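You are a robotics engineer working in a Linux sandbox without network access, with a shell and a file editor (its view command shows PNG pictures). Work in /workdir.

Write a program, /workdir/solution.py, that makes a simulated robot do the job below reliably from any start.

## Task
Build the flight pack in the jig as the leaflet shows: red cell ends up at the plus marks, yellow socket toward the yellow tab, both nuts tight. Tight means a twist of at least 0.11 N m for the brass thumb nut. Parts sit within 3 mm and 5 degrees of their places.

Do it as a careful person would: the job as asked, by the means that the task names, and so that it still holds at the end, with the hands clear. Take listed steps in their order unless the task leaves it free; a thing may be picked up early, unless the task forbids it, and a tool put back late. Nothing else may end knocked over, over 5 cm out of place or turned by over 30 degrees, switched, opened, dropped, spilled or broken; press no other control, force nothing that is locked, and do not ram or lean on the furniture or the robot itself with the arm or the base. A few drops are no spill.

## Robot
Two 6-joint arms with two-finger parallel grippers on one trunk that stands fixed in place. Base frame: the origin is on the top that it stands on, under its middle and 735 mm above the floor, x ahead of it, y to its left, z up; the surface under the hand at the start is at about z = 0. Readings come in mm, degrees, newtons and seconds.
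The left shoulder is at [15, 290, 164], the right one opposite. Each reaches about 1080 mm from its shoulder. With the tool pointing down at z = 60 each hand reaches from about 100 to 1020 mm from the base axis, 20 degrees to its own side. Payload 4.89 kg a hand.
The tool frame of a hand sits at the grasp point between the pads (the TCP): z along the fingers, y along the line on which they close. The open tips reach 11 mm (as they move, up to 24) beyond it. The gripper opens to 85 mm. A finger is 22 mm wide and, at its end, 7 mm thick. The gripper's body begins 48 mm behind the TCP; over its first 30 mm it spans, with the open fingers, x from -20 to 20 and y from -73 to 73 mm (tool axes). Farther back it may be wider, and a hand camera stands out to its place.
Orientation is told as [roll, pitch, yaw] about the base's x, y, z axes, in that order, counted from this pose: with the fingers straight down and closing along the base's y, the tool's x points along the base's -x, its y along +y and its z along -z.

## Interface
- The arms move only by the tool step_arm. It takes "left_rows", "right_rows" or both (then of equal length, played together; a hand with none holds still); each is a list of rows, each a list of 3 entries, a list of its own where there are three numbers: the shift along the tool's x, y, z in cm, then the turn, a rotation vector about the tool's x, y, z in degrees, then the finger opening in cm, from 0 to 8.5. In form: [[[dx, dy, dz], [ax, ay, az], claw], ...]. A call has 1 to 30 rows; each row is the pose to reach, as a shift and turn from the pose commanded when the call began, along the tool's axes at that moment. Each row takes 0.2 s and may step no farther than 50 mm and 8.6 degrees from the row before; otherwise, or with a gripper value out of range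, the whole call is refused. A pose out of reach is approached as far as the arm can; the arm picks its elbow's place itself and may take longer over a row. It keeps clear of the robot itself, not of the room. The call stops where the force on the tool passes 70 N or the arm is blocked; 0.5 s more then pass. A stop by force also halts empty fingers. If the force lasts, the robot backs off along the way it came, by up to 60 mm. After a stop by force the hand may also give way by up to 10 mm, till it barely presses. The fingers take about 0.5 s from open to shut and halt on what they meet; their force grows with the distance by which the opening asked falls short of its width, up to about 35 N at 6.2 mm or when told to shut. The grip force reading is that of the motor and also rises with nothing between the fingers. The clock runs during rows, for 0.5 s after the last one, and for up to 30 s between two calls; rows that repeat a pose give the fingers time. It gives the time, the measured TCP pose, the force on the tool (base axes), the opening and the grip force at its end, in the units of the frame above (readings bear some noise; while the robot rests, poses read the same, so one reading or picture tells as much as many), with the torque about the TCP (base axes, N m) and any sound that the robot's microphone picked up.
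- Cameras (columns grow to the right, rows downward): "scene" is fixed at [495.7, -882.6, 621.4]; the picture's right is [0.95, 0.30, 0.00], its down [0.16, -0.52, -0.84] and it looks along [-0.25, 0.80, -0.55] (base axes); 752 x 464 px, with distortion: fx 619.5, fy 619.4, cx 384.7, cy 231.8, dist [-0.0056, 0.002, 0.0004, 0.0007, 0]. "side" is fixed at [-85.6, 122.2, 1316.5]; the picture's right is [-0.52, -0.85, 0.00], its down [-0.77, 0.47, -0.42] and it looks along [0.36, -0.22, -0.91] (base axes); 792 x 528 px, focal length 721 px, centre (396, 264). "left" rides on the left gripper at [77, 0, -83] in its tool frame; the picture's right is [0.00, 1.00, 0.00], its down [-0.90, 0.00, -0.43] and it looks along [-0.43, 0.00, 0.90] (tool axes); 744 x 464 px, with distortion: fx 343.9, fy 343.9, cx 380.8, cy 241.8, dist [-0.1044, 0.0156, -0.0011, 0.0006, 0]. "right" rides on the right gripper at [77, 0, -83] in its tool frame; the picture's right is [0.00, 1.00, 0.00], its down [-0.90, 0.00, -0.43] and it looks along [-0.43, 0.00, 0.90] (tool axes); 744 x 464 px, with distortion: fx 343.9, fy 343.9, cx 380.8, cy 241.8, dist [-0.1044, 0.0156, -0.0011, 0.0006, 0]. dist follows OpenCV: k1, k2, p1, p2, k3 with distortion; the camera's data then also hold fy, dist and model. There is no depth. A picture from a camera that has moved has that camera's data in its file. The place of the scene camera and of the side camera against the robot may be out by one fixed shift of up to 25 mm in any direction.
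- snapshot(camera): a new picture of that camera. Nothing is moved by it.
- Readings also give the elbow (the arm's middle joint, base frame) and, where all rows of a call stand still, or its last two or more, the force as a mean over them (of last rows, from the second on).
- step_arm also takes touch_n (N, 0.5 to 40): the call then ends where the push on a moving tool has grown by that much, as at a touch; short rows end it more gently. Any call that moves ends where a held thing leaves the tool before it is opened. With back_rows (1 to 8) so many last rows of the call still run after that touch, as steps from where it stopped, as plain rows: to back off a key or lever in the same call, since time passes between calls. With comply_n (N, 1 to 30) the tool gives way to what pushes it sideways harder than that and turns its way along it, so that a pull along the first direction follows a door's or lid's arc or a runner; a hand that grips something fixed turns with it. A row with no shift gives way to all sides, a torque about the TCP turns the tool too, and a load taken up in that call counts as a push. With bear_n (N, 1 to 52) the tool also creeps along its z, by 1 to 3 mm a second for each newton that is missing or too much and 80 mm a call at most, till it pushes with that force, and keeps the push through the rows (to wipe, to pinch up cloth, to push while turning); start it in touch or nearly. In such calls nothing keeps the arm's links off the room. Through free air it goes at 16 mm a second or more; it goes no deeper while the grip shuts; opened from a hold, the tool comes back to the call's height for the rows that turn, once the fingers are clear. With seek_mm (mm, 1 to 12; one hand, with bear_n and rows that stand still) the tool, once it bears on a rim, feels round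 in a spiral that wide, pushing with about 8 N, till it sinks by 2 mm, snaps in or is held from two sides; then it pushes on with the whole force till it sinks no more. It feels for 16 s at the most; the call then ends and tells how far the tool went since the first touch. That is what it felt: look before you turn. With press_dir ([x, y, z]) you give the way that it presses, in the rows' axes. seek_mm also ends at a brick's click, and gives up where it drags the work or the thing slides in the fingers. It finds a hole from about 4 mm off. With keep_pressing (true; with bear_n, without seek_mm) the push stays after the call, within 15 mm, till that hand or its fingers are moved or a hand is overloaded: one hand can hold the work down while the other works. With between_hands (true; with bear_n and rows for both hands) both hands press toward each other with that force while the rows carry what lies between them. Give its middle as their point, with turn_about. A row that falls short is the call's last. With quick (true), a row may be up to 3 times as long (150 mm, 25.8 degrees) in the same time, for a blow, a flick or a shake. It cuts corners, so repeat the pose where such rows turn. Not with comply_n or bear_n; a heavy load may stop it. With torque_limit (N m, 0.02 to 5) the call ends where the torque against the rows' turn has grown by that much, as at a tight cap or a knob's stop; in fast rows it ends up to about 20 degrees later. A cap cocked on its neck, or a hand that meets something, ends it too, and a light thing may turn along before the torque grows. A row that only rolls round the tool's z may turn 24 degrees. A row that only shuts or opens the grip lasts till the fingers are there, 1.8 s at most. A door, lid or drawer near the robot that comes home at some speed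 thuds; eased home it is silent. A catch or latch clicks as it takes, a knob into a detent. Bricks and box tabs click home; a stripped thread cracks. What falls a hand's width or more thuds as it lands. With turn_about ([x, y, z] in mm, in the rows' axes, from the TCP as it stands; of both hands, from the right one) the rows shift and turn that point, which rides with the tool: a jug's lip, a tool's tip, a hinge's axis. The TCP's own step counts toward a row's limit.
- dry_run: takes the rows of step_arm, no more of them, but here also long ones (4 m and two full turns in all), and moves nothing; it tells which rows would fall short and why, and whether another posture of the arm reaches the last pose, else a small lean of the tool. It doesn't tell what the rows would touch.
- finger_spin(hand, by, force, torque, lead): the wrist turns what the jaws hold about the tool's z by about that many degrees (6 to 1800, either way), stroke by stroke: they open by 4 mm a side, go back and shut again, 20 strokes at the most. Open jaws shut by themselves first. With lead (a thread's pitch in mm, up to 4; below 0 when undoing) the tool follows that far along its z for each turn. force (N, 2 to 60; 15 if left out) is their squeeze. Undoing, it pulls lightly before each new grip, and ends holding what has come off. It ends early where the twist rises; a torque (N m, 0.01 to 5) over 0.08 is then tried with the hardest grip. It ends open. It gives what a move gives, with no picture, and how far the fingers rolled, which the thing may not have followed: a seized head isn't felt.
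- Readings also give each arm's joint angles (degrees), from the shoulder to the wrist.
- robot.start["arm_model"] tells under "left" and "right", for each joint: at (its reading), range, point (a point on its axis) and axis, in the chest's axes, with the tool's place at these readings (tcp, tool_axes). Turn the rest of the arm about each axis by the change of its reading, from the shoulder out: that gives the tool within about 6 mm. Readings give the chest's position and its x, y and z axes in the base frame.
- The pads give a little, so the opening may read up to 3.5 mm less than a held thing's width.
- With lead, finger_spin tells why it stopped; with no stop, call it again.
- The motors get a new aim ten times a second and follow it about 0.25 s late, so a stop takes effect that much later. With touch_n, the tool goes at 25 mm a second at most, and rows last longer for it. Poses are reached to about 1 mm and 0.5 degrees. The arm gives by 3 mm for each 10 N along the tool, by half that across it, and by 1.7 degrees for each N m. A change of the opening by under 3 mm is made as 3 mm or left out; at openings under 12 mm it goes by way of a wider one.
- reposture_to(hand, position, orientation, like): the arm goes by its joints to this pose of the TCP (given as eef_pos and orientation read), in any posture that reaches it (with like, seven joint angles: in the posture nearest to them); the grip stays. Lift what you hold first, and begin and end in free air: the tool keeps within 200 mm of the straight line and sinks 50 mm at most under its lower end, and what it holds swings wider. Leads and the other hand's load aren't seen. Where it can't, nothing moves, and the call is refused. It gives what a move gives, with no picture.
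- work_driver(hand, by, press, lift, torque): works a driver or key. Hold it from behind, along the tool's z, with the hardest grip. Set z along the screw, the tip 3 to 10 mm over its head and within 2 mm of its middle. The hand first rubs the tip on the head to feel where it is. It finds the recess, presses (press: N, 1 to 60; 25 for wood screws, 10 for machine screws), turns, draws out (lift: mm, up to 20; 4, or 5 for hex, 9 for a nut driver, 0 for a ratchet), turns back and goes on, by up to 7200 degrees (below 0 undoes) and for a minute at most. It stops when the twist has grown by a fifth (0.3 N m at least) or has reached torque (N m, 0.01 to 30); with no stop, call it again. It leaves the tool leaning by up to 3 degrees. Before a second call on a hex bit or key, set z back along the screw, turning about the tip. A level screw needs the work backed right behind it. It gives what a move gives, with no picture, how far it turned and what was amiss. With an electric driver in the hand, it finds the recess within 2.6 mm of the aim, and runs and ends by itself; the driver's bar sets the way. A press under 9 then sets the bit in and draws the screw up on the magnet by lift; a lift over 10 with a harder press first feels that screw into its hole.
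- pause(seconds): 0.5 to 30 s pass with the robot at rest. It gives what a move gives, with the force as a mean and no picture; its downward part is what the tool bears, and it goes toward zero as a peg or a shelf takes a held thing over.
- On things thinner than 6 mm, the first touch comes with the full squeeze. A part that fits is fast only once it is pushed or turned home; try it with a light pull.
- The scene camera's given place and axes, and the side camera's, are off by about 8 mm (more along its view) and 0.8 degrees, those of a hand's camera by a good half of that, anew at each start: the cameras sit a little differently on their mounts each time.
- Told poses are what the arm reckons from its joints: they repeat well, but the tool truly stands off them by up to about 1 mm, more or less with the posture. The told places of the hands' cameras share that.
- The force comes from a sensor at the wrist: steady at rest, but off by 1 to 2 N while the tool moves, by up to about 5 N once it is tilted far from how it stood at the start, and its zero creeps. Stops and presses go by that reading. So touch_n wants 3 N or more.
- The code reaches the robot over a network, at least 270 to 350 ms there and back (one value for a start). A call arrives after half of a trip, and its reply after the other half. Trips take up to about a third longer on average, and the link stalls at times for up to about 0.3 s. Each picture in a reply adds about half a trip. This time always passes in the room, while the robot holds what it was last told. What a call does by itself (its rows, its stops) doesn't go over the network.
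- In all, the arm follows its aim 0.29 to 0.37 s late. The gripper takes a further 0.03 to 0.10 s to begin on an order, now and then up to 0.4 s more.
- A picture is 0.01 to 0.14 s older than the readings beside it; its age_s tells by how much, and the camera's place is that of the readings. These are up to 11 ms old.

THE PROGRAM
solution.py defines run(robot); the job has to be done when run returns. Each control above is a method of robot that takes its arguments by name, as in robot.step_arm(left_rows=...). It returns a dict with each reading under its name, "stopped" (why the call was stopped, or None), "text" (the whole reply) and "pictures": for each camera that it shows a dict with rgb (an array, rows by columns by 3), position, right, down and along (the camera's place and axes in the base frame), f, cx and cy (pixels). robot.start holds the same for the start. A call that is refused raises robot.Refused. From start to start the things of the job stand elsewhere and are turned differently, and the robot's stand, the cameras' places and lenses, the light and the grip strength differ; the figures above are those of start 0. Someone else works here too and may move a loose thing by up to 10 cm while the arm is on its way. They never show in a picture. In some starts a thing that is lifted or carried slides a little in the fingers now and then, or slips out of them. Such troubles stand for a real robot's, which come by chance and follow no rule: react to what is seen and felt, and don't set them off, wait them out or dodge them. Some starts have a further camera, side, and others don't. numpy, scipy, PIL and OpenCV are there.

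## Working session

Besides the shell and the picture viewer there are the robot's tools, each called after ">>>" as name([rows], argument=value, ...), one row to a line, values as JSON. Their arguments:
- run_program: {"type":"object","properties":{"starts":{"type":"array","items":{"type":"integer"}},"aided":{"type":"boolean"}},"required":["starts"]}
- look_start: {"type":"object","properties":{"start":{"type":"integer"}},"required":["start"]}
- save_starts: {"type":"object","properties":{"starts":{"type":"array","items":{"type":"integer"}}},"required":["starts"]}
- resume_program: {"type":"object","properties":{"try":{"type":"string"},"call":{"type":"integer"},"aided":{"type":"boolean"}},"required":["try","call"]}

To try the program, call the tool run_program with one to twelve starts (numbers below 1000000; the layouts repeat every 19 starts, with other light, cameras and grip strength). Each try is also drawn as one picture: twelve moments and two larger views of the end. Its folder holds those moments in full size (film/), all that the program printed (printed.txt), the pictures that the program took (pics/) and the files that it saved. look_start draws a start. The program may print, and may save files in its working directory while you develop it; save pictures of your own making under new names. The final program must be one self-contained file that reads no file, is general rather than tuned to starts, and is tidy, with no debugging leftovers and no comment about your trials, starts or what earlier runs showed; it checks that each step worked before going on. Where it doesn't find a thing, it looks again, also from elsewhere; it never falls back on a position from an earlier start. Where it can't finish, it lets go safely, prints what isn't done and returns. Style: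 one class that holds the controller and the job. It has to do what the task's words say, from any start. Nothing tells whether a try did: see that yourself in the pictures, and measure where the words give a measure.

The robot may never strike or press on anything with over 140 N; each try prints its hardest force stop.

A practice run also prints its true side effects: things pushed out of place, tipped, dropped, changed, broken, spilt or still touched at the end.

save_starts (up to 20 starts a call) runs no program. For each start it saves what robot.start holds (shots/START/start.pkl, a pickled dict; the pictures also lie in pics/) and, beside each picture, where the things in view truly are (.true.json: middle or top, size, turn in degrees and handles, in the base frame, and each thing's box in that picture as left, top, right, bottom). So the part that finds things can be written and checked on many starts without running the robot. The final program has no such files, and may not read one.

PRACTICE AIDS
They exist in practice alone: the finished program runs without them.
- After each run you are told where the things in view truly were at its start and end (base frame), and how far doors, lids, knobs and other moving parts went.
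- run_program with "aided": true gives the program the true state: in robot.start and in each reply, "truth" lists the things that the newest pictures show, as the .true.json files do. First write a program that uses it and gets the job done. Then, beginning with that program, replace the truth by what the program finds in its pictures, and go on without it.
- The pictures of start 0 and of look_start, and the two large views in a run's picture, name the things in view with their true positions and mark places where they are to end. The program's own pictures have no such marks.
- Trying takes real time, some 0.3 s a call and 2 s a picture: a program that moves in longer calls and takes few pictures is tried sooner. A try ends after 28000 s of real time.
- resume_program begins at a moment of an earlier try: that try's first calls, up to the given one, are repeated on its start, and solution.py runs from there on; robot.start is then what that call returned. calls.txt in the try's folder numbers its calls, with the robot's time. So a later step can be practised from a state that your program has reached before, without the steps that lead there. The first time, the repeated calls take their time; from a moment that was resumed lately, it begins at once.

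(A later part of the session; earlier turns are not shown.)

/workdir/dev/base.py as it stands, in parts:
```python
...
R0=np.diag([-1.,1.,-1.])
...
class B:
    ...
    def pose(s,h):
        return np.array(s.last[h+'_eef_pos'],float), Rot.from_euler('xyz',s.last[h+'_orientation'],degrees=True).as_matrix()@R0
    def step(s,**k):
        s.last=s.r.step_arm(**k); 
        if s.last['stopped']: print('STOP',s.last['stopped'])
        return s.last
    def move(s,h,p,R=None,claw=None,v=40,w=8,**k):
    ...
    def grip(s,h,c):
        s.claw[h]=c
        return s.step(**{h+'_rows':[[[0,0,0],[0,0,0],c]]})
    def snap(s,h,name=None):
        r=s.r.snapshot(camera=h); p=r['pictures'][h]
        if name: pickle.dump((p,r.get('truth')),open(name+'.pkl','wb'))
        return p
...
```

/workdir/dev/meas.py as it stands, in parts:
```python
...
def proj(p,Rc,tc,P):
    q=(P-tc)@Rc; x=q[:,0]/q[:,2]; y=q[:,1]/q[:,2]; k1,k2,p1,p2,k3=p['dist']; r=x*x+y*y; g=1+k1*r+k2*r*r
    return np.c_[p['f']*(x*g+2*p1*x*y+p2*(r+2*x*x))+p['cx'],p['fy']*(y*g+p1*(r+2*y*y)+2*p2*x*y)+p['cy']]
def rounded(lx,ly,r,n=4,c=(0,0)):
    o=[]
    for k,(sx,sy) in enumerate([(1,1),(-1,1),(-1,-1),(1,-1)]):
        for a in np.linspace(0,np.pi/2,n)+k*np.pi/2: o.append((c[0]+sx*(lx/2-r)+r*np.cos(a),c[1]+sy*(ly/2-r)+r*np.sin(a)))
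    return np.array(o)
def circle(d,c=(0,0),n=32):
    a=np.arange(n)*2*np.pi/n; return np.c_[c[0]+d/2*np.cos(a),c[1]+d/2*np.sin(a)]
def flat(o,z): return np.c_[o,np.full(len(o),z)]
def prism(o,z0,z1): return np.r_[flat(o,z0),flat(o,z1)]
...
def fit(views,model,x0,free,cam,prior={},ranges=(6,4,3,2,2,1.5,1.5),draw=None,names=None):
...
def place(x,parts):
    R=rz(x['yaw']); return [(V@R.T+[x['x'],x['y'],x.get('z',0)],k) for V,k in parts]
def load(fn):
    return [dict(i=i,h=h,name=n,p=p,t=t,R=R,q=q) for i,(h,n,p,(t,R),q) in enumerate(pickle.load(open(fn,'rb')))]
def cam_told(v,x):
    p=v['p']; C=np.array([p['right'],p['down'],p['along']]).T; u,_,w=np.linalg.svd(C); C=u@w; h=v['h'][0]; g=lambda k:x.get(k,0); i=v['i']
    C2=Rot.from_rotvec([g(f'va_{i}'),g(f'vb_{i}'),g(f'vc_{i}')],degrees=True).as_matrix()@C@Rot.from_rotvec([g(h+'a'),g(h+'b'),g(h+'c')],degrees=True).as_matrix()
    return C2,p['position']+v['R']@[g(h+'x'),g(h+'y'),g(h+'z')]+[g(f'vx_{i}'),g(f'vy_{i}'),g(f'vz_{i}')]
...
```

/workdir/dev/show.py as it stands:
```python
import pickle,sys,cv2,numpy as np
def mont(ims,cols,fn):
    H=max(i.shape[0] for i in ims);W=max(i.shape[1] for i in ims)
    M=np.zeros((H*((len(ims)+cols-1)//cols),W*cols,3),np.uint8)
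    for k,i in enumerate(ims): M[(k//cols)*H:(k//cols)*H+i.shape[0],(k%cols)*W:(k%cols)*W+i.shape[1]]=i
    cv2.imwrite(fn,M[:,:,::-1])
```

View /workdir/v/a.png

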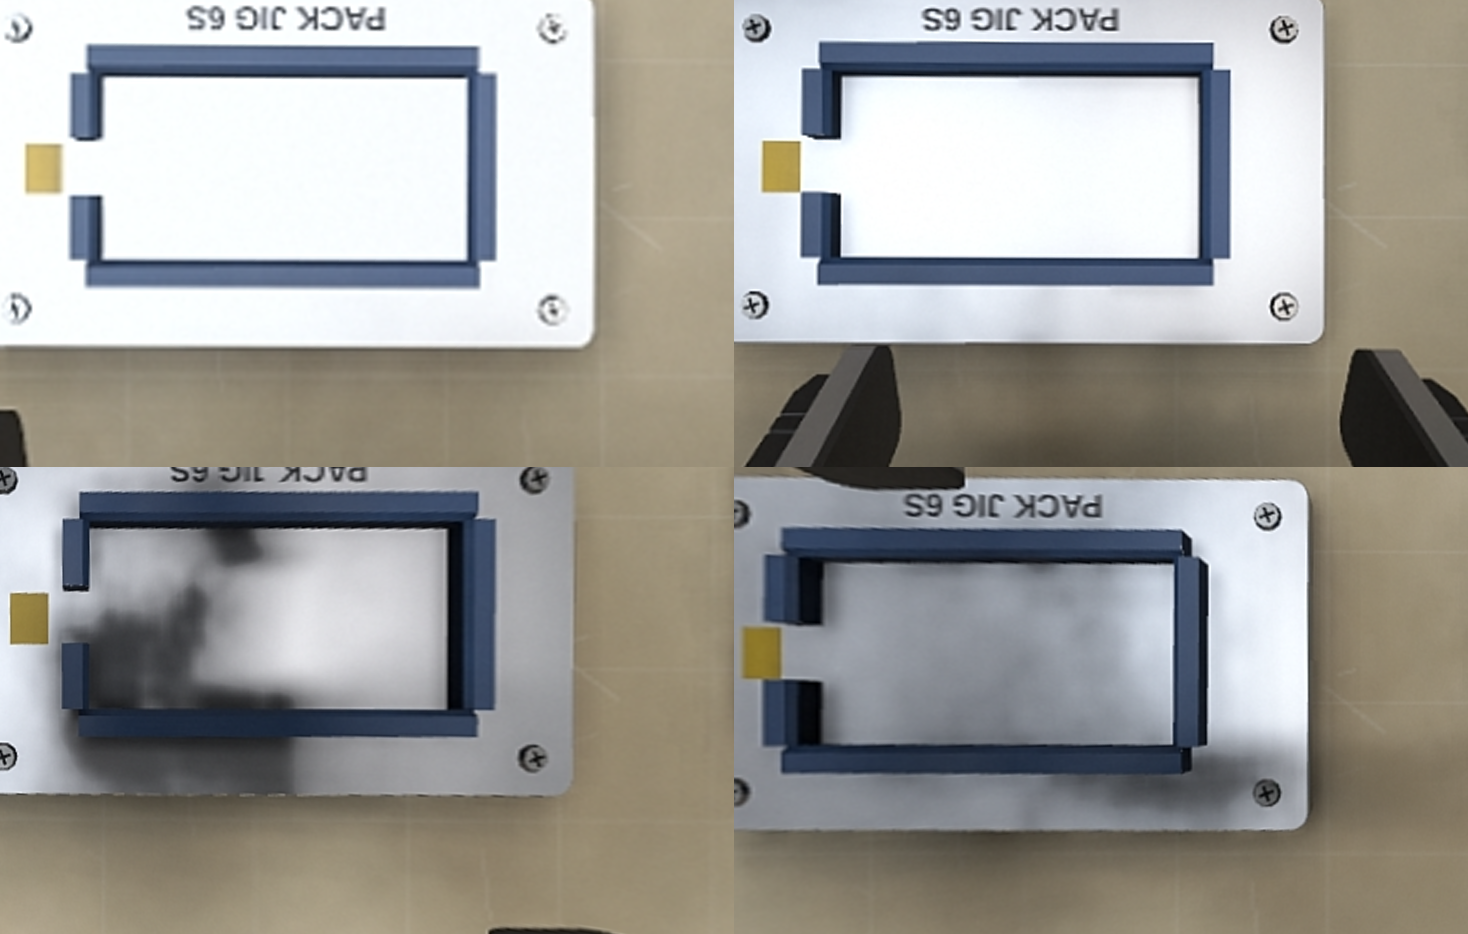

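```bash
cd /workdir; cat > dev/m1.py <<'EOF'
import sys;sys.path.insert(0,'dev')
from meas import *
from show import mont
from scipy.optimize import least_squares
np.set_printoptions(precision=2,suppress=True)
L=load('runs/003_start0/views.pkl'); V=[v for v in L if v['name']=='jig']
obs=[]
for v in V:
    im=v['p']['rgb'].astype(int); m=((im[...,1]-im[...,2]>60)&(im[...,0]-im[...,1]<50)&(im[...,0]>im[...,1])).astype(np.uint8)
    n,lab,st,c=cv2.connectedComponentsWithStats(m); u=proj(v['p'],*cam_told(v,{}),np.array([[333,-166,10.]]))[0]
    k=min([k for k in range(1,n) if st[k,4]>40],key=lambda k:np.linalg.norm(c[k]-u))
    if np.linalg.norm(c[k]-u)<30: obs.append((v,c[k]))
keys=[h+k for h in 'rl' for k in 'xyzabc']
def f(z):
    x=dict(zip(keys,z[3:])); return np.r_[np.concatenate([proj(v['p'],*cam_told(v,x),z[None,:3])[0]-c for v,c in obs]),z[3:]/np.array([5,5,5,1,1,1]*2)*.5,z[2]-10]
s=least_squares(f,[333,-166,10]+[0]*12,loss='soft_l1'); print(s.x,s.fun)
x=dict(zip(keys,s.x[3:])); x.update(x=s.x[0],y=s.x[1]+73,yaw=-90,pz=10,fh=10,ch=3,cw=3,fw=8,ix=55.7,iy=28.2,gap=8,ll=58.5,sl=28.2,px=185,py=107,mx=73,mw=11,mh=15,sx=80,sy=42,sd=9)
def jig(x):
    z=x['pz']; sec=np.array([(0,z),(x['fw'],z),(x['fw'],z+x['fh']),(x['cw'],z+x['fh']),(0,z+x['fh']-x['ch'])]); P=[]
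    for s in (1,-1):
        P.append((np.array([(e,s*(x['iy']+a),b) for e in(-x['ll'],x['ll']) for a,b in sec]),'s'))
        P.append((np.array([((x['ix']+a),s*e,b) for e in(x['gap'],x['sl']) for a,b in sec]),'s'))
    P.append((np.array([(-(x['ix']+a),e,b) for e in(-x['sl'],x['sl']) for a,b in sec]),'s'))
    P.append((flat(rounded(x['px'],x['py'],5),z),'flat')); P.append((flat(rounded(x['mw'],x['mh'],.01,2,(x['mx'],0)),z),'flat'))
    for a in(1,-1):
        for b in(1,-1): P.append((flat(circle(x['sd'],(a*x['sx'],b*x['sy']),16),z+.5),'flat'))
    return place(x,P)
if __name__=='__main__':
  x,_=fit(V,jig,x,keys+['x','y','yaw','px','py'],cam_told,ranges=(8,6,4,3))
  for cam in (cam_told,cam_tcp):
    y,_=fit(V,jig,x,list(x),cam,ranges=(5,4,3,2,2,1.5)); print({k:round(float(v),2) for k,v in y.items()})
  ex={f'v{k}_{v["i"]}':0. for v in V for k in 'xyzabc'}
  for cam in (cam_tcp,cam_told):
    z,ims=fit(V,jig,{**y,**ex},list(y)+list(ex),cam,prior=dict(vx=.5,vy=.5,vz=.3,va=.05,vb=.05,vc=.05),ranges=(3,2,1.5,1.5),draw=(2,760,460)); print({k:round(float(z[k]),2) for k in y})
    for v in V: print(v['i'],np.array([z[f'v{k}_{v["i"]}'] for k in 'xyzabc']),np.array(v['q']).round())
  pickle.dump(z,open('dev/cal0.pkl','wb'))
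  mont([ims[1],ims[3],ims[9],ims[4]],2,'v/a.png')
EOF
time python3 dev/m1.py
```

```text
[ 329.53 -175.33   10.64    2.23   -4.49   -8.36    0.31   -0.23    0.
    3.34    2.15   -5.36   -0.47   -0.43   -1.36] [ 0.53  0.01 -0.39 -0.15  0.17  0.27 -0.15  1.37  0.06 -0.59 -0.08 -0.26
  1.04  0.14 -0.27  0.29 -0.33 -0.9  -0.22 -0.11 -0.06 -0.28 -0.05 -0.12
  0.24  0.22  0.08  0.28  0.22 -0.45 -0.84  0.15 -0.12  0.    0.33  0.21
 -0.54 -0.23 -0.21 -0.68  0.64]
n 11746 mad 0.432 inl 0.74
n 11112 mad 0.2 inl 0.93
{'rx': 1.84, 'ry': -5.13, 'rz': -8.49, 'ra': 0.37, 'rb': -0.08, 'rc': -0.28, 'lx': 1.99, 'ly': -1.2, 'lz': -5.74, 'la': -0.52, 'lb': 0.06, 'lc': -0.73, 'x': 329.98, 'y': -100.7, 'yaw': -89.86, 'pz': 11.1, 'fh': 10.04, 'ch': 2.12, 'cw': 1.95, 'fw': 7.96, 'ix': 55.69, 'iy': 28.11, 'gap': 8.57, 'll': 58.61, 'sl': 28.01, 'px': 189.26, 'py': 109.17, 'mx': 74.29, 'mw': 11.95, 'mh': 15.95, 'sx': 82.15, 'sy': 43.06, 'sd': 9.06}
n 11927 mad 0.203 inl 0.99
{'rx': 1.33, 'ry': -5.21, 'rz': -9.01, 'ra': 0.42, 'rb': -0.04, 'rc': 0.02, 'lx': 1.75, 'ly': 2.04, 'lz': -6.26, 'la': -0.24, 'lb': -0.45, 'lc': -0.47, 'x': 330.17, 'y': -100.18, 'yaw': -90.2, 'pz': 11.67, 'fh': 10.11, 'ch': 2.15, 'cw': 2.22, 'fw': 7.89, 'ix': 55.64, 'iy': 28.11, 'gap': 8.58, 'll': 58.53, 'sl': 27.98, 'px': 189.06, 'py': 109.07, 'mx': 74.2, 'mw': 11.93, 'mh': 15.94, 'sx': 82.01, 'sy': 43.02, 'sd': 9.02}
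n 11950 mad 0.129 inl 0.99
{'rx': 1.4, 'ry': -4.98, 'rz': -9.06, 'ra': 0.41, 'rb': -0.08, 'rc': -0.08, 'lx': 1.49, 'ly': 1.73, 'lz': -6.27, 'la': -0.2, 'lb': -0.37, 'lc': -0.45, 'x': 330.19, 'y': -100.12, 'yaw': -90.12, 'pz': 11.69, 'fh': 10.1, 'ch': 2.05, 'cw': 2.06, 'fw': 7.88, 'ix': 55.66, 'iy': 28.13, 'gap': 8.58, 'll': 58.54, 'sl': 27.98, 'px': 189.16, 'py': 109.11, 'mx': 74.19, 'mw': 11.92, 'mh': 15.94, 'sx': 82.07, 'sy': 43.03, 'sd': 9.03}
0 [-0.1  -0.07 -0.02 -0.    0.01  0.01] [25.  8.  0. 95. 81. 80. 23.]
1 [ 0.12  0.14 -0.06  0.01 -0.    0.01] [ 34.   0.   0. 124. 124.  90.  34.]
2 [ 0.06  0.13  0.1   0.   -0.   -0.03] [ 25.  16.   0. 108. 100.  80.  23.]
3 [ 0.12  0.25 -0.03  0.   -0.   -0.01] [ 32.   2.   0. 126. 128.  90. -58.]
4 [-0.02  0.02  0.12 -0.   -0.    0.01] [ 34.   9.   0. 116. 115.  92. -11.]
5 [-0.17  0.2  -0.03  0.01  0.01 -0.02] [ 26.   3.   0. 124. 124.  81.  71.]
6 [-0.14  0.08  0.08  0.    0.01  0.02] [ 34.   4.   0. 123. 128.  90. 124.]
7 [-0.25  0.01 -0.1   0.    0.01 -0.01] [ 14.  -6.   0. 140. 141.  66. 106.]
8 [ 0.03 -0.01 -0.07 -0.01 -0.    0.01] [ 32.   9.   0. 126. 136.  90.  32.]
9 [-0.03  0.27  0.02  0.01 -0.02  0.01] [ 42.   5.   0. 137. 157. 104.  40.]
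29 [ 0.07 -0.06  0.   -0.   -0.   -0.  ] [37. 22.  0. 79. 80. 75. 35.]
30 [-0.08 -0.09  0.11 -0.01 -0.   -0.02] [ 47.  15.   0. 106. 122.  90.  47.]
31 [ 0.07 -0.34 -0.04 -0.01 -0.    0.  ] [ 47.  18.   0. 102. 120.  90. 137.]
32 [ 0.26 -0.24 -0.08  0.   -0.01  0.02] [ 45.  15.   0. 107. 122.  90. -46.]
33 [-0.1  -0.09  0.09  0.    0.    0.  ] [ 41.  17.   0. 108. 124.  80.  86.]
34 [ 0.15 -0.2  -0.11 -0.01 -0.01  0.  ] [ 46.  23.   0.  96. 109.  90.   1.]
n 11949 mad 0.126 inl 0.99
{'rx': 2.09, 'ry': -5.15, 'rz': -9.0, 'ra': 0.42, 'rb': -0.08, 'rc': -0.13, 'lx': 1.62, 'ly': 1.72, 'lz': -6.43, 'la': -0.26, 'lb': -0.35, 'lc': -0.51, 'x': 329.3, 'y': -100.56, 'yaw': -90.02, 'pz': 11.5, 'fh': 10.11, 'ch': 2.07, 'cw': 2.0, 'fw': 7.89, 'ix': 55.72, 'iy': 28.16, 'gap': 8.58, 'll': 58.6, 'sl': 28.01, 'px': 189.35, 'py': 109.23, 'mx': 74.28, 'mw': 11.93, 'mh': 15.96, 'sx': 82.16, 'sy': 43.08, 'sd': 9.04}
0 [-0.19  0.05  0.04  0.    0.01  0.01] [25.  8.  0. 95. 81. 80. 23.]
1 [-0.2   0.06  0.07  0.    0.   -0.  ] [ 34.   0.   0. 124. 124.  90.  34.]
2 [-0.36  0.2  -0.02  0.01  0.02  0.  ] [ 25.  16.   0. 108. 100.  80.  23.]
3 [-0.54  0.62 -0.14  0.01  0.01  0.01] [ 32.   2.   0. 126. 128.  90. -58.]
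4 [-0.46  0.25  0.03  0.01  0.01 -0.01] [ 34.   9.   0. 116. 115.  92. -11.]
5 [-0.44 -0.2  -0.02 -0.    0.02 -0.01] [ 26.   3.   0. 124. 124.  81.  71.]
6 [-0.65 -0.34 -0.08 -0.    0.02  0.  ] [ 34.   4.   0. 123. 128.  90. 124.]
7 [-0.37 -0.19 -0.14 -0.    0.01  0.  ] [ 14.  -6.   0. 140. 141.  66. 106.]
8 [-0.26  0.12  0.04  0.   -0.    0.01] [ 32.   9.   0. 126. 136.  90.  32.]
9 [-0.27 -0.    0.27  0.01 -0.02 -0.02] [ 42.   5.   0. 137. 157. 104.  40.]
29 [ 0.22 -0.02  0.01 -0.   -0.01  0.  ] [37. 22.  0. 79. 80. 75. 35.]
30 [ 0.38 -0.09  0.03 -0.01 -0.01 -0.01] [ 47.  15.   0. 106. 122.  90.  47.]
31 [ 0.93 -0.62 -0.01 -0.03 -0.03 -0.  ] [ 47.  18.   0. 102. 120.  90. 137.]
32 [ 0.94  0.19  0.02  0.01 -0.04  0.02] [ 45.  15.   0. 107. 122.  90. -46.]
33 [ 0.56 -0.5   0.03 -0.02 -0.02 -0.01] [ 41.  17.   0. 108. 124.  80.  86.]
34 [ 0.71  0.48 -0.13  0.02 -0.03  0.01] [ 46.  23.   0.  96. 109.  90.   1.]
real	0m12.203s
user	0m15.394s
sys	0m0.287s
```

View /workdir/v/a.png

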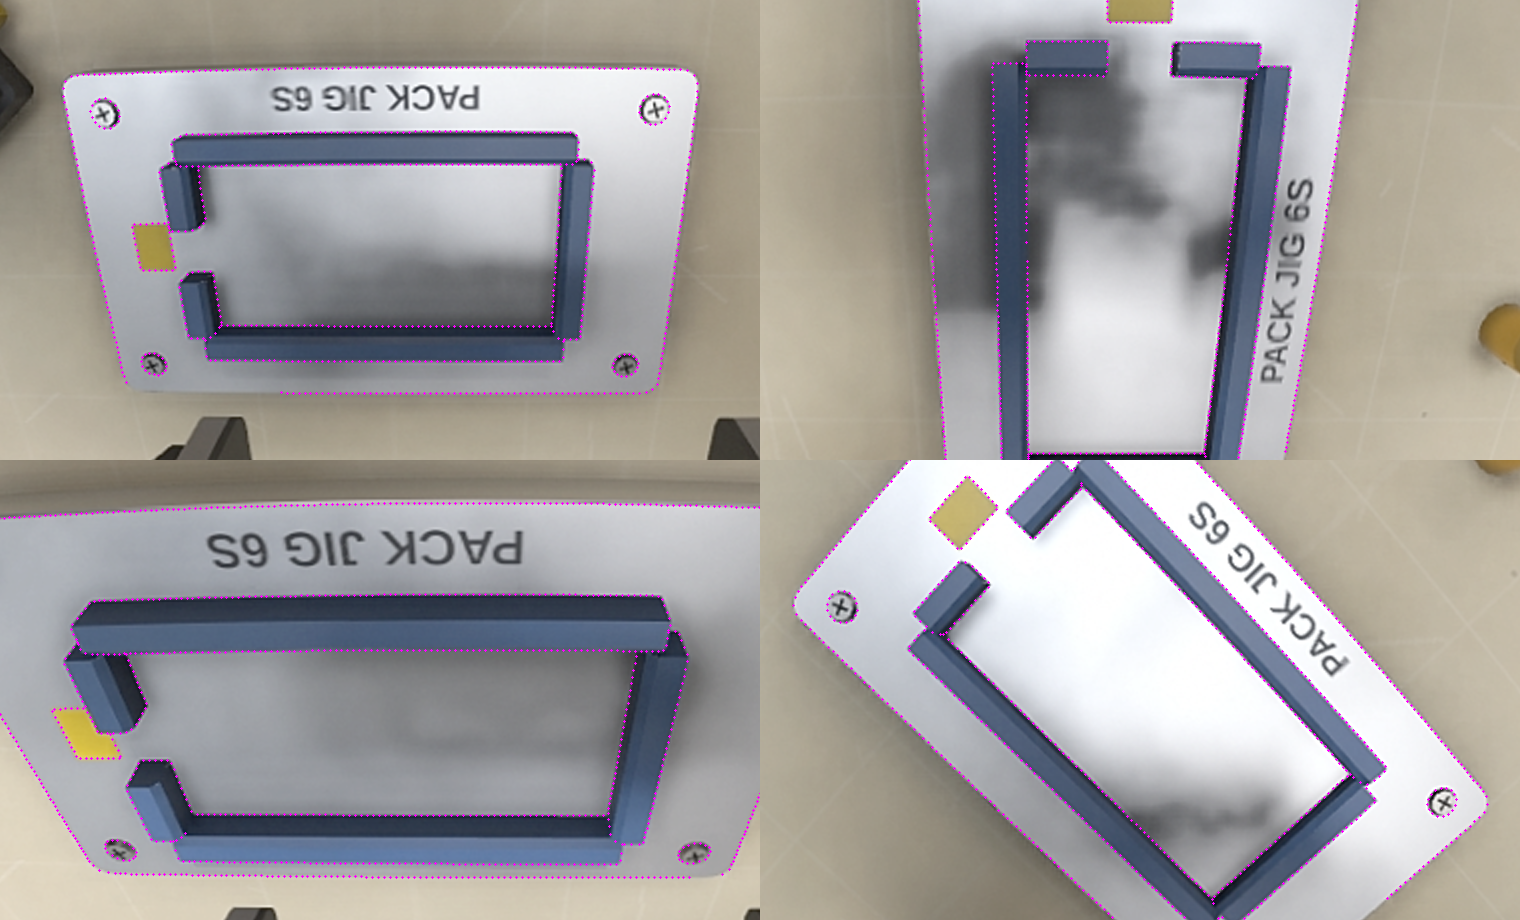

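```bash
cd /workdir; cat > dev/m2.py <<'EOF'
import sys;sys.path.insert(0,'dev')
from meas import *
from show import mont
L=load('runs/003_start0/views.pkl')
cal={'rx': 1.4, 'ry': -4.98, 'rz': -9.06, 'ra': 0.41, 'rb': -0.08, 'rc': -0.08, 'lx': 1.49, 'ly': 1.73, 'lz': -6.27, 'la': -0.2, 'lb': -0.37, 'lc': -0.45}
def go(name,model,x,ids=None,draw=(2.5,520,400),fixed=(),pri={}):
    V=[v for v in L if v['name']==name] if ids is None else [L[i] for i in ids]
    ex={f'v{k}_{v["i"]}':0. for v in V for k in 'xyzabc'}
    y,_=fit(V,model,{**cal,**x},['x','y','yaw'],cam_tcp,ranges=(6,4,3))
    z,ims=fit(V,model,{**y,**ex},[k for k in x if k not in fixed]+list(ex),cam_tcp,prior={**{k:3 for k in x},**dict(vx=.3,vy=.3,vz=.1,va=.03,vb=.03,vc=.03),**pri},ranges=(5,4,4,3,3,2,2,1.5,1.5),draw=draw)
    print(name,{k:round(float(z[k]),2) for k in x}); return ims
def carrier(x):
    P=[(prism(rounded(x['fl'],x['fw'],3),x['z0'],x['fh']),'s'),(prism(rounded(x['bl'],x['bw'],x['br']),x['fh'],x['bh']),'s'),(prism(rounded(x['tl'],x['tw'],1,c=(x['tx'],0)),x['t0'],x['t1']),'s')]
    for i in(-1,0,1):
        for j in(-.5,.5): P.append((flat(circle(x['pd'],(i*x['pp'],j*x['pq'])),x['bh']),'flat'))
    for s in(1,-1): P.append((np.r_[prism(circle(x['sd'],(s*x['sx'],0),12),x['bh'],x['sh']-x['cone']),flat(circle(x['td'],(s*x['sx'],0),12),x['sh'])],'s'))
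    return place(x,P)
a=go('carrier',carrier,dict(x=291.3,y=-269.4,yaw=127,fl=110,fw=55,z0=0,fh=10,bl=104,bw=49,br=2,bh=29,tl=11,tw=13,tx=60.5,t0=1,t1=9,pd=22,pp=23.5,pq=23.5,sd=5,sx=43,sh=98,cone=2,td=2))
def floors(x):
    P=[]
    for i in(-1,0,1):
        for j in(-.5,.5): P.append((flat(circle(x['d'],(i*x['pp'],j*x['pp']),16),x['h']),'flat'))
    return place(x,P)
go('carrier',floors,dict(x=291.3,y=-269.4,yaw=127,d=6,pp=23.5,h=8),ids=[10,13,11])
def cover(x):
    P=[(prism(rounded(x['l'],x['w'],x['r']),x['z0'],x['h']),'s'),(flat(rounded(x['l'],x['w'],x['r']),x['h']),'flat'),(flat(rounded(x['wl'],x['ww'],.05,2,(x['wx'],0)),x['h']),'flat')]
    for s in(1,-1): P.append((flat(circle(x['hd'],(s*x['hx'],0),16),x['h']),'flat'))
    return place(x,P)
b=go('cover',cover,dict(x=431,y=-348,yaw=-137,l=110,w=55,r=3,z0=0,h=75,wl=29,ww=17,wx=14,hd=6.5,hx=43))
def board(x):
    P=[(prism(rounded(x['l'],x['w'],x['r']),x['z0'],x['h']),'s'),(prism(rounded(x['wl'],x['ww'],1.5,3,(x['wx'],0)),x['h'],x['wh']),'s')]
    for s in(1,-1): P.append((flat(circle(x['hd'],(s*x['hx'],0),16),x['h']),'flat')); P.append((flat(circle(x['cd'],(x['wx']+s*x['cx'],0),16),x['wh']),'flat'))
    return place(x,P)
c=go('board',board,dict(x=149,y=-167,yaw=29,l=100,w=46,r=3,z0=0,h=2,wl=26,ww=14,wx=14,wh=16,hd=6,hx=43,cd=3.5,cx=5),fixed=['z0'])
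def nut(x): return place(x,[(prism(circle(x['d']),x['z0'],x['h']),'s'),(flat(circle(x['d']),x['h']),'flat'),(flat(circle(x['hd']),x['h']),'flat')])
d=go('nut',nut,dict(x=204,y=-83,yaw=0,d=18,z0=0,h=18,hd=5.5),draw=(4,520,400))
def cell(x): return place(x,[(prism(circle(x['d']),x['z0'],x['h']),'s'),(prism(circle(x['d2']),x['r0'],x['h']),'s'),(flat(circle(x['hd']),x['h2']),'flat')])
e=go('cell',cell,dict(x=151,y=109,yaw=0,d=21,d2=21,z0=0,h=70,r0=60,hd=8,h2=70),ids=[39,40,41,43,42])
def stand(x):
    P=[(prism(rounded(x['l'],x['w'],5),0,x['h']),'s')]
    for i in(-1,0,1):
        for j in(-.5,.5):
            P.append((prism(circle(x['od'],(i*x['pp'],j*x['pq'])),x['h'],x['rh']),'s')); P.append((flat(circle(x['id'],(i*x['pp'],j*x['pq'])),x['rh']),'flat'))
    return place(x,P)
f=go('stand',stand,dict(x=320,y=135,yaw=-90,l=150,w=100,h=5,od=30,id=23,rh=23,pp=52,pq=60),draw=(1.7,520,400))
mont([a[1],a[5],a[6],b[1],c[0],c[3],d[1],e[0],f[0]],3,'v/a.png')
EOF
time python3 dev/m2.py
```

```text
n 3992 mad 0.472 inl 0.81
n 3980 mad 0.131 inl 0.96
carrier {'x': 291.86, 'y': -269.7, 'yaw': 126.8, 'fl': 110.19, 'fw': 55.35, 'z0': 0.79, 'fh': 11.72, 'bl': 104.31, 'bw': 49.39, 'br': 2.25, 'bh': 28.77, 'tl': 9.92, 'tw': 12.21, 'tx': 61.11, 't0': 0.26, 't1': 10.5, 'pd': 22.05, 'pp': 23.25, 'pq': 23.24, 'sd': 4.97, 'sx': 43.65, 'sh': 97.88, 'cone': 1.62, 'td': 2.47}
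n 272 mad 0.583 inl 0.73
n 261 mad 0.13 inl 0.97
carrier {'x': 291.75, 'y': -269.71, 'yaw': 126.81, 'd': 6.23, 'pp': 23.2, 'h': 5.43}
n 2470 mad 0.201 inl 0.98
n 2467 mad 0.108 inl 1.0
cover {'x': 430.48, 'y': -347.82, 'yaw': -137.54, 'l': 110.16, 'w': 55.06, 'r': 3.21, 'z0': -0.1, 'h': 74.99, 'wl': 28.75, 'ww': 16.78, 'wx': 13.97, 'hd': 6.53, 'hx': 43.56}
n 1126 mad 0.811 inl 0.6
n 1128 mad 0.174 inl 0.96
board {'x': 149.12, 'y': -167.91, 'yaw': 29.24, 'l': 100.75, 'w': 46.09, 'r': 2.78, 'z0': 0.0, 'h': 2.72, 'wl': 25.71, 'ww': 13.39, 'wx': 14.13, 'wh': 14.8, 'hd': 6.14, 'hx': 43.82, 'cd': 3.42, 'cx': 5.06}
n 312 mad 0.684 inl 0.69
n 312 mad 0.142 inl 0.98
nut {'x': 204.78, 'y': -82.9, 'yaw': -0.41, 'd': 17.14, 'z0': -0.19, 'h': 18.35, 'hd': 5.6}
n 531 mad 0.34 inl 0.83
n 520 mad 0.18 inl 0.93
cell {'x': 151.55, 'y': 109.16, 'yaw': -5.24, 'd': 20.97, 'd2': 20.97, 'z0': 0.88, 'h': 69.01, 'r0': 59.98, 'hd': 8.28, 'h2': 69.88}
n 2095 mad 0.748 inl 0.65
n 2001 mad 0.232 inl 0.91
stand {'x': 320.08, 'y': 135.11, 'yaw': -90.13, 'l': 149.77, 'w': 99.81, 'h': 4.65, 'od': 28.53, 'id': 24.52, 'rh': 22.72, 'pp': 52.04, 'pq': 60.03}
real	0m9.577s
user	0m13.750s
sys	0m0.334s
```

View /workdir/v/a.png

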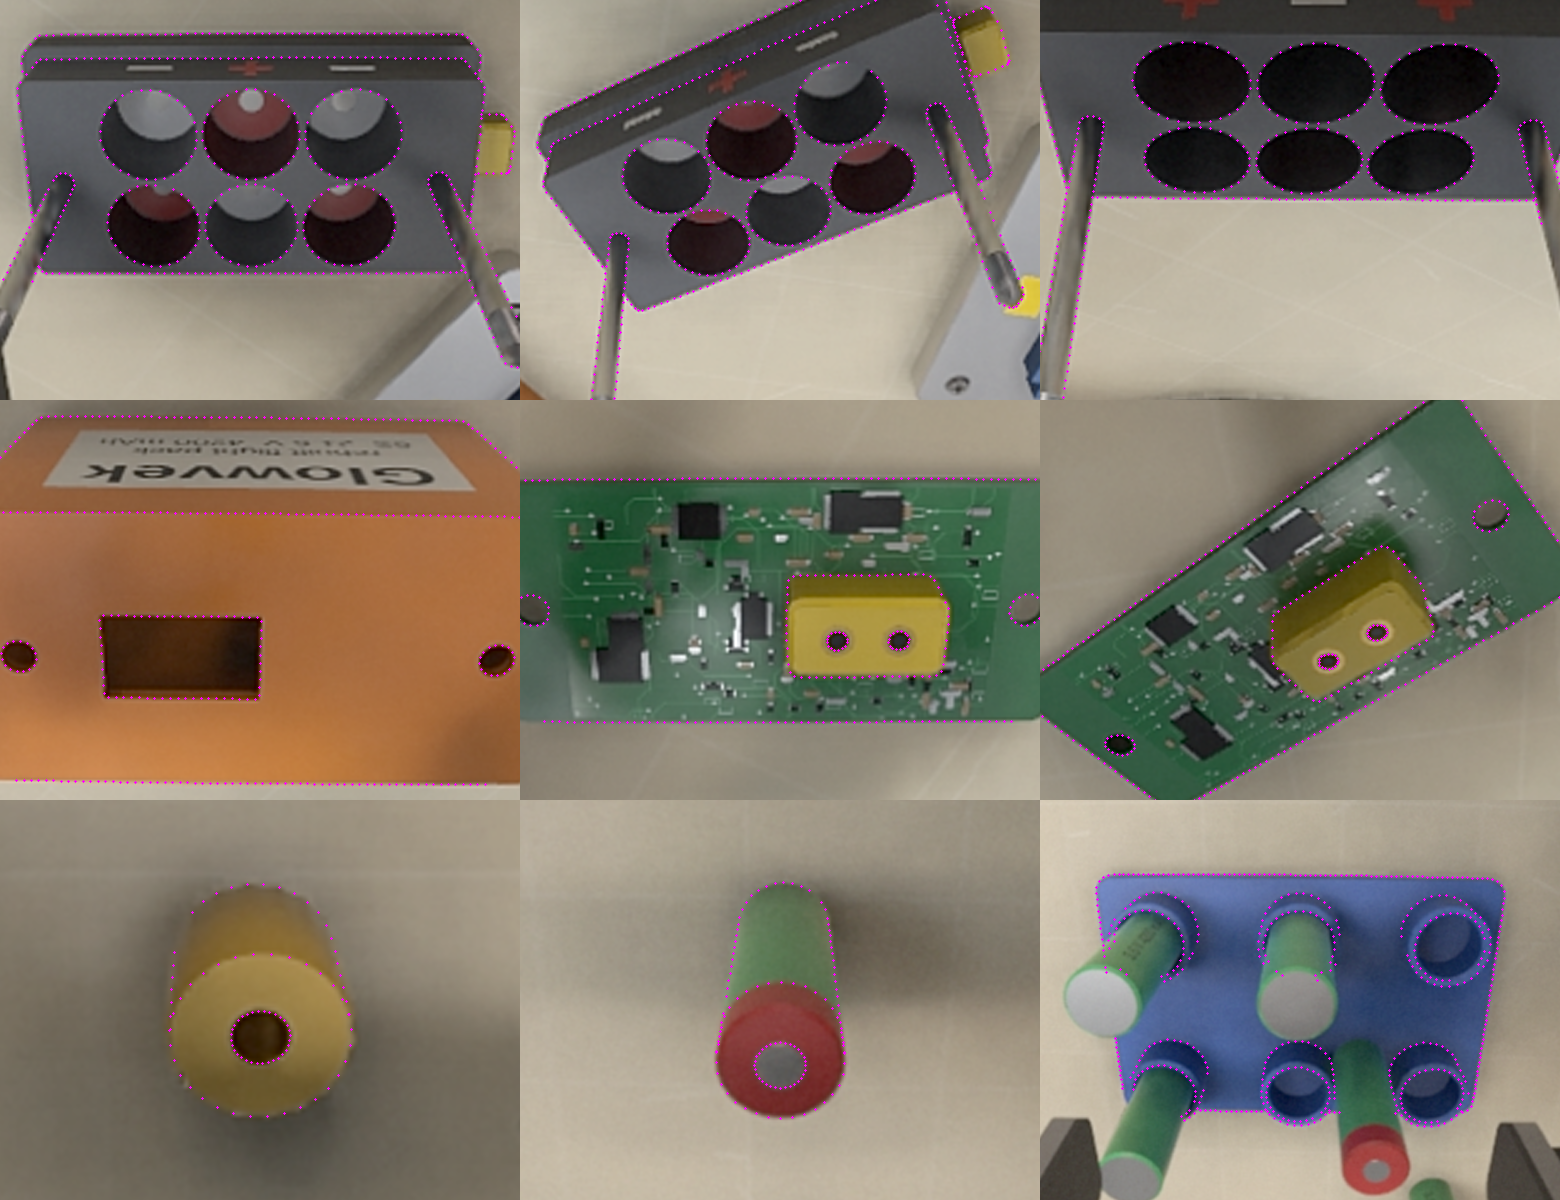

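```bash
cd /workdir; cat dev/base.py > solution.py; cat >> solution.py <<'EOF'
def run(robot):
    b=B(robot); h='right'; log=[]
    def pr(t=''): l=b.last; print(t,l['time'],l[h+'_eef_pos'],l[h+'_orientation'],l[h+'_ft_force'],l[h+'_opening'],l[h+'_finger_force'],l['stopped'])
    b.move(h,[350,-480,330],R0); pr('move')
    b.move(h,[330,-480,100],R0); pr('move')
    for i in range(3): b.last=robot.pause(seconds=.5); pr('pause')
    for i in range(2): b.step(right_rows=[[[0,0,0],[0,0,0],8.5]]); pr('zero')
    for d in (.02,.02,.02,-.02,-.02,-.02,.05,-.05,.1,-.1,.3,-.3):
        b.step(right_rows=[[[0,d,0],[0,0,0],8.5]]); pr(f'y{d}')
    for d in (.2,.2,-.2,-.2):
        b.step(right_rows=[[[0,0,0],[d,0,0],8.5]]); pr(f'a{d}')
    for i in range(3): b.move(h,[330,-480,100],R0); pr('move')
    for c in (8.5,7,5.5,4.9,3.5,2.1,1.4,0):
        b.move(h,[330,-480,35],R0,claw=c); b.grip(h,c); pr(f'claw{c}')
        p=b.snap(h); log.append((h,f'claw{c}',p,b.pose(h),b.last[h+'_opening']))
        b.move(h,[330,-480,5],R0,v=2,touch_n=4); pr('  touch')
        b.last=robot.pause(seconds=.5); pr('  pause')
    print(b.last['text'])
    b.move(h,[330,-480,100],R0); pr('up')
    for rows in ([[[0,0,-100],[0,0,0],8.5]],[[[20,0,0],[0,0,0],8.5],[[20,30,5],[0,0,0],8.5],[[20,10,5],[0,0,0],8.5]],[[[0,0,0],[0,0,-170],8.5],[[0,0,0],[0,0,170],8.5]],[[[0,0,-1],[0,0,0],8.5]]):
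        r=robot.dry_run(right_rows=rows); print({k:v for k,v in r.items() if k!='truth'})
    pickle.dump(log,open('views.pkl','wb'))
EOF
```

```text
(no output)
```

>>> run_program(starts=[0], aided=true)

```text
start 0: the program ran to its end; ended at 101 s after 71 calls; force stops 0; side effects: none; picture: runs/004_start0/film.png
truly, at the start (base frame, mm): black cell carrier middle [288.0, -265.0, 49.0], turned 127.0 degrees; green contact board middle [149.0, -167.0, 8.0], turned 29.0 degrees; orange pack cover middle [431.0, -348.0, 38.0], turned -137.0 degrees; green lithium cell middle [151.0, 109.0, 35.0], turned 49.0 degrees; green lithium cell middle [290.0, 135.0, 40.0], turned -40.0 degrees; green lithium cell middle [344.0, 160.0, 40.0], turned 89.0 degrees; green lithium cell middle [290.0, 83.0, 40.0], turned 60.0 degrees; green lithium cell middle [419.0, 198.0, 35.0], turned -68.0 degrees; green lithium cell middle [350.0, 83.0, 40.0], turned 160.0 degrees; brass thumb nut middle [91.0, -58.0, 9.0], turned -19.0 degrees; brass thumb nut middle [204.0, -83.0, 9.0], turned 125.0 degrees; leaflet middle [623.0, -3.0, 133.0], turned -82.0 degrees; blue cell stand middle [320.0, 135.0, 12.0], turned -90.0 degrees
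truly, at the end (base frame, mm): black cell carrier middle [288.0, -265.0, 49.0], turned 127.0 degrees; green contact board middle [149.0, -167.0, 8.0], turned 29.0 degrees; orange pack cover middle [431.0, -348.0, 38.0], turned -137.0 degrees; green lithium cell middle [151.0, 109.0, 35.0], turned 49.0 degrees; green lithium cell middle [290.0, 135.0, 40.0], turned -40.0 degrees; green lithium cell middle [344.0, 160.0, 40.0], turned 89.0 degrees; green lithium cell middle [290.0, 83.0, 40.0], turned 60.0 degrees; green lithium cell middle [419.0, 198.0, 35.0], turned -68.0 degrees; green lithium cell middle [350.0, 83.0, 40.0], turned 160.0 degrees; brass thumb nut middle [91.0, -58.0, 9.0], turned -19.0 degrees; brass thumb nut middle [204.0, -83.0, 9.0], turned 125.0 degrees; leaflet middle [623.0, -3.0, 133.0], turned -82.0 degrees; blue cell stand middle [320.0, 135.0, 12.0], turned -90.0 degrees
; the commanded pose now lies on the row's line, as far along as the tool got
  touch 96.6 [330.9, -480.2, 23.7] [0.1, 0.3, 0.3] [0.5, 0.0, 0.4] 0.0 28.1 stopped in row 8 (right hand): the force on the tool changed by as much as was asked; the commanded pose now lies on the row's line, as far along as the tool got
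  pause 98.0 [330.8, -480.1, 23.7] [0.1, 0.3, 0.3] [0.4, 0.2, 0.5] 0.0 28.1 None
time: 98.0
left_eef_pos: [550.9, 107.4, 287.9]
left_orientation: [0.0, 0.0, -0.1]
left_ft_force: [0.1, 0.3, -0.2]
left_mean force: [0.02, 0.19, -0.07]
left_ft_torque: [-0.04, 0.02, 0.0]
left_opening: 85.2
left_finger_force: 0.0
left_joint angles: [19.2, 10.5, 0.0, 87.1, 97.6, 90.0, 19.1]
left_elbow: [131.0, 387.8, 582.1]
right_eef_pos: [330.8, -480.1, 23.7]
right_orientation: [0.1, 0.3, 0.3]
right_ft_force: [0.4, 0.2, 0.5]
right_mean force: [0.43, 0.18, 0.43]
right_ft_torque: [-0.04, 0.05, -0.02]
right_opening: 0.0
right_finger_force: 28.1
right_joint angles: [-41.3, -12.5, 0.0, 155.4, 142.6, 90.1, -41.6]
right_elbow: [-4.9, -353.8, 579.1]
chest position: [0.1, -0.0, 164.0]
chest axes: [[1.0, 0.0, 0.0], [0.0, 1.0, 0.0], [0.0, 0.0, 1.0]]
up 99.4 [329.0, -480.1, 99.5] [0.2, -0.3, -0.2] [-0.1, 0.2, -0.3] 0.0 27.9 None
{'stopped': None, 'text': 'right hand would fall short: row 1 (row 1: joint 3 at its end (1 is at the shoulder); short by 372.0 mm and 0.0 degrees; no clear posture reaches the last pose from here)', 'right hand would fall short': 'row 1 (row 1: joint 3 at its end (1 is at the shoulder); short by 372.0 mm and 0.0 degrees; no clear posture reaches the last pose from here)', 'pictures': {}}
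{'stopped': None, 'text': "right hand would fall short: row 1, 2, 3 (row 1: the arm would meet the robot's body; short by 121.0 mm and 0.0 degrees; no clear posture reaches the last pose from here)", 'right hand would fall short': "row 1, 2, 3 (row 1: the arm would meet the robot's body; short by 121.0 mm and 0.0 degrees; no clear posture reaches the last pose from here)", 'pictures': {}}
{'stopped': None, 'text': 'right hand would fall short: row 1, 2 (row 1: joint 6 at its end (1 is at the shoulder); short by 2.0 mm and 36.0 degrees; another posture of the arm reaches the last pose)', 'right hand would fall short': 'row 1, 2 (row 1: joint 6 at its end (1 is at the shoulder); short by 2.0 mm and 36.0 degrees; another posture of the arm reaches the last pose)', 'pictures': {}}
{'stopped': None, 'text': 'every row is in reach', 'every row is in reach': '', 'pictures': {}}
```

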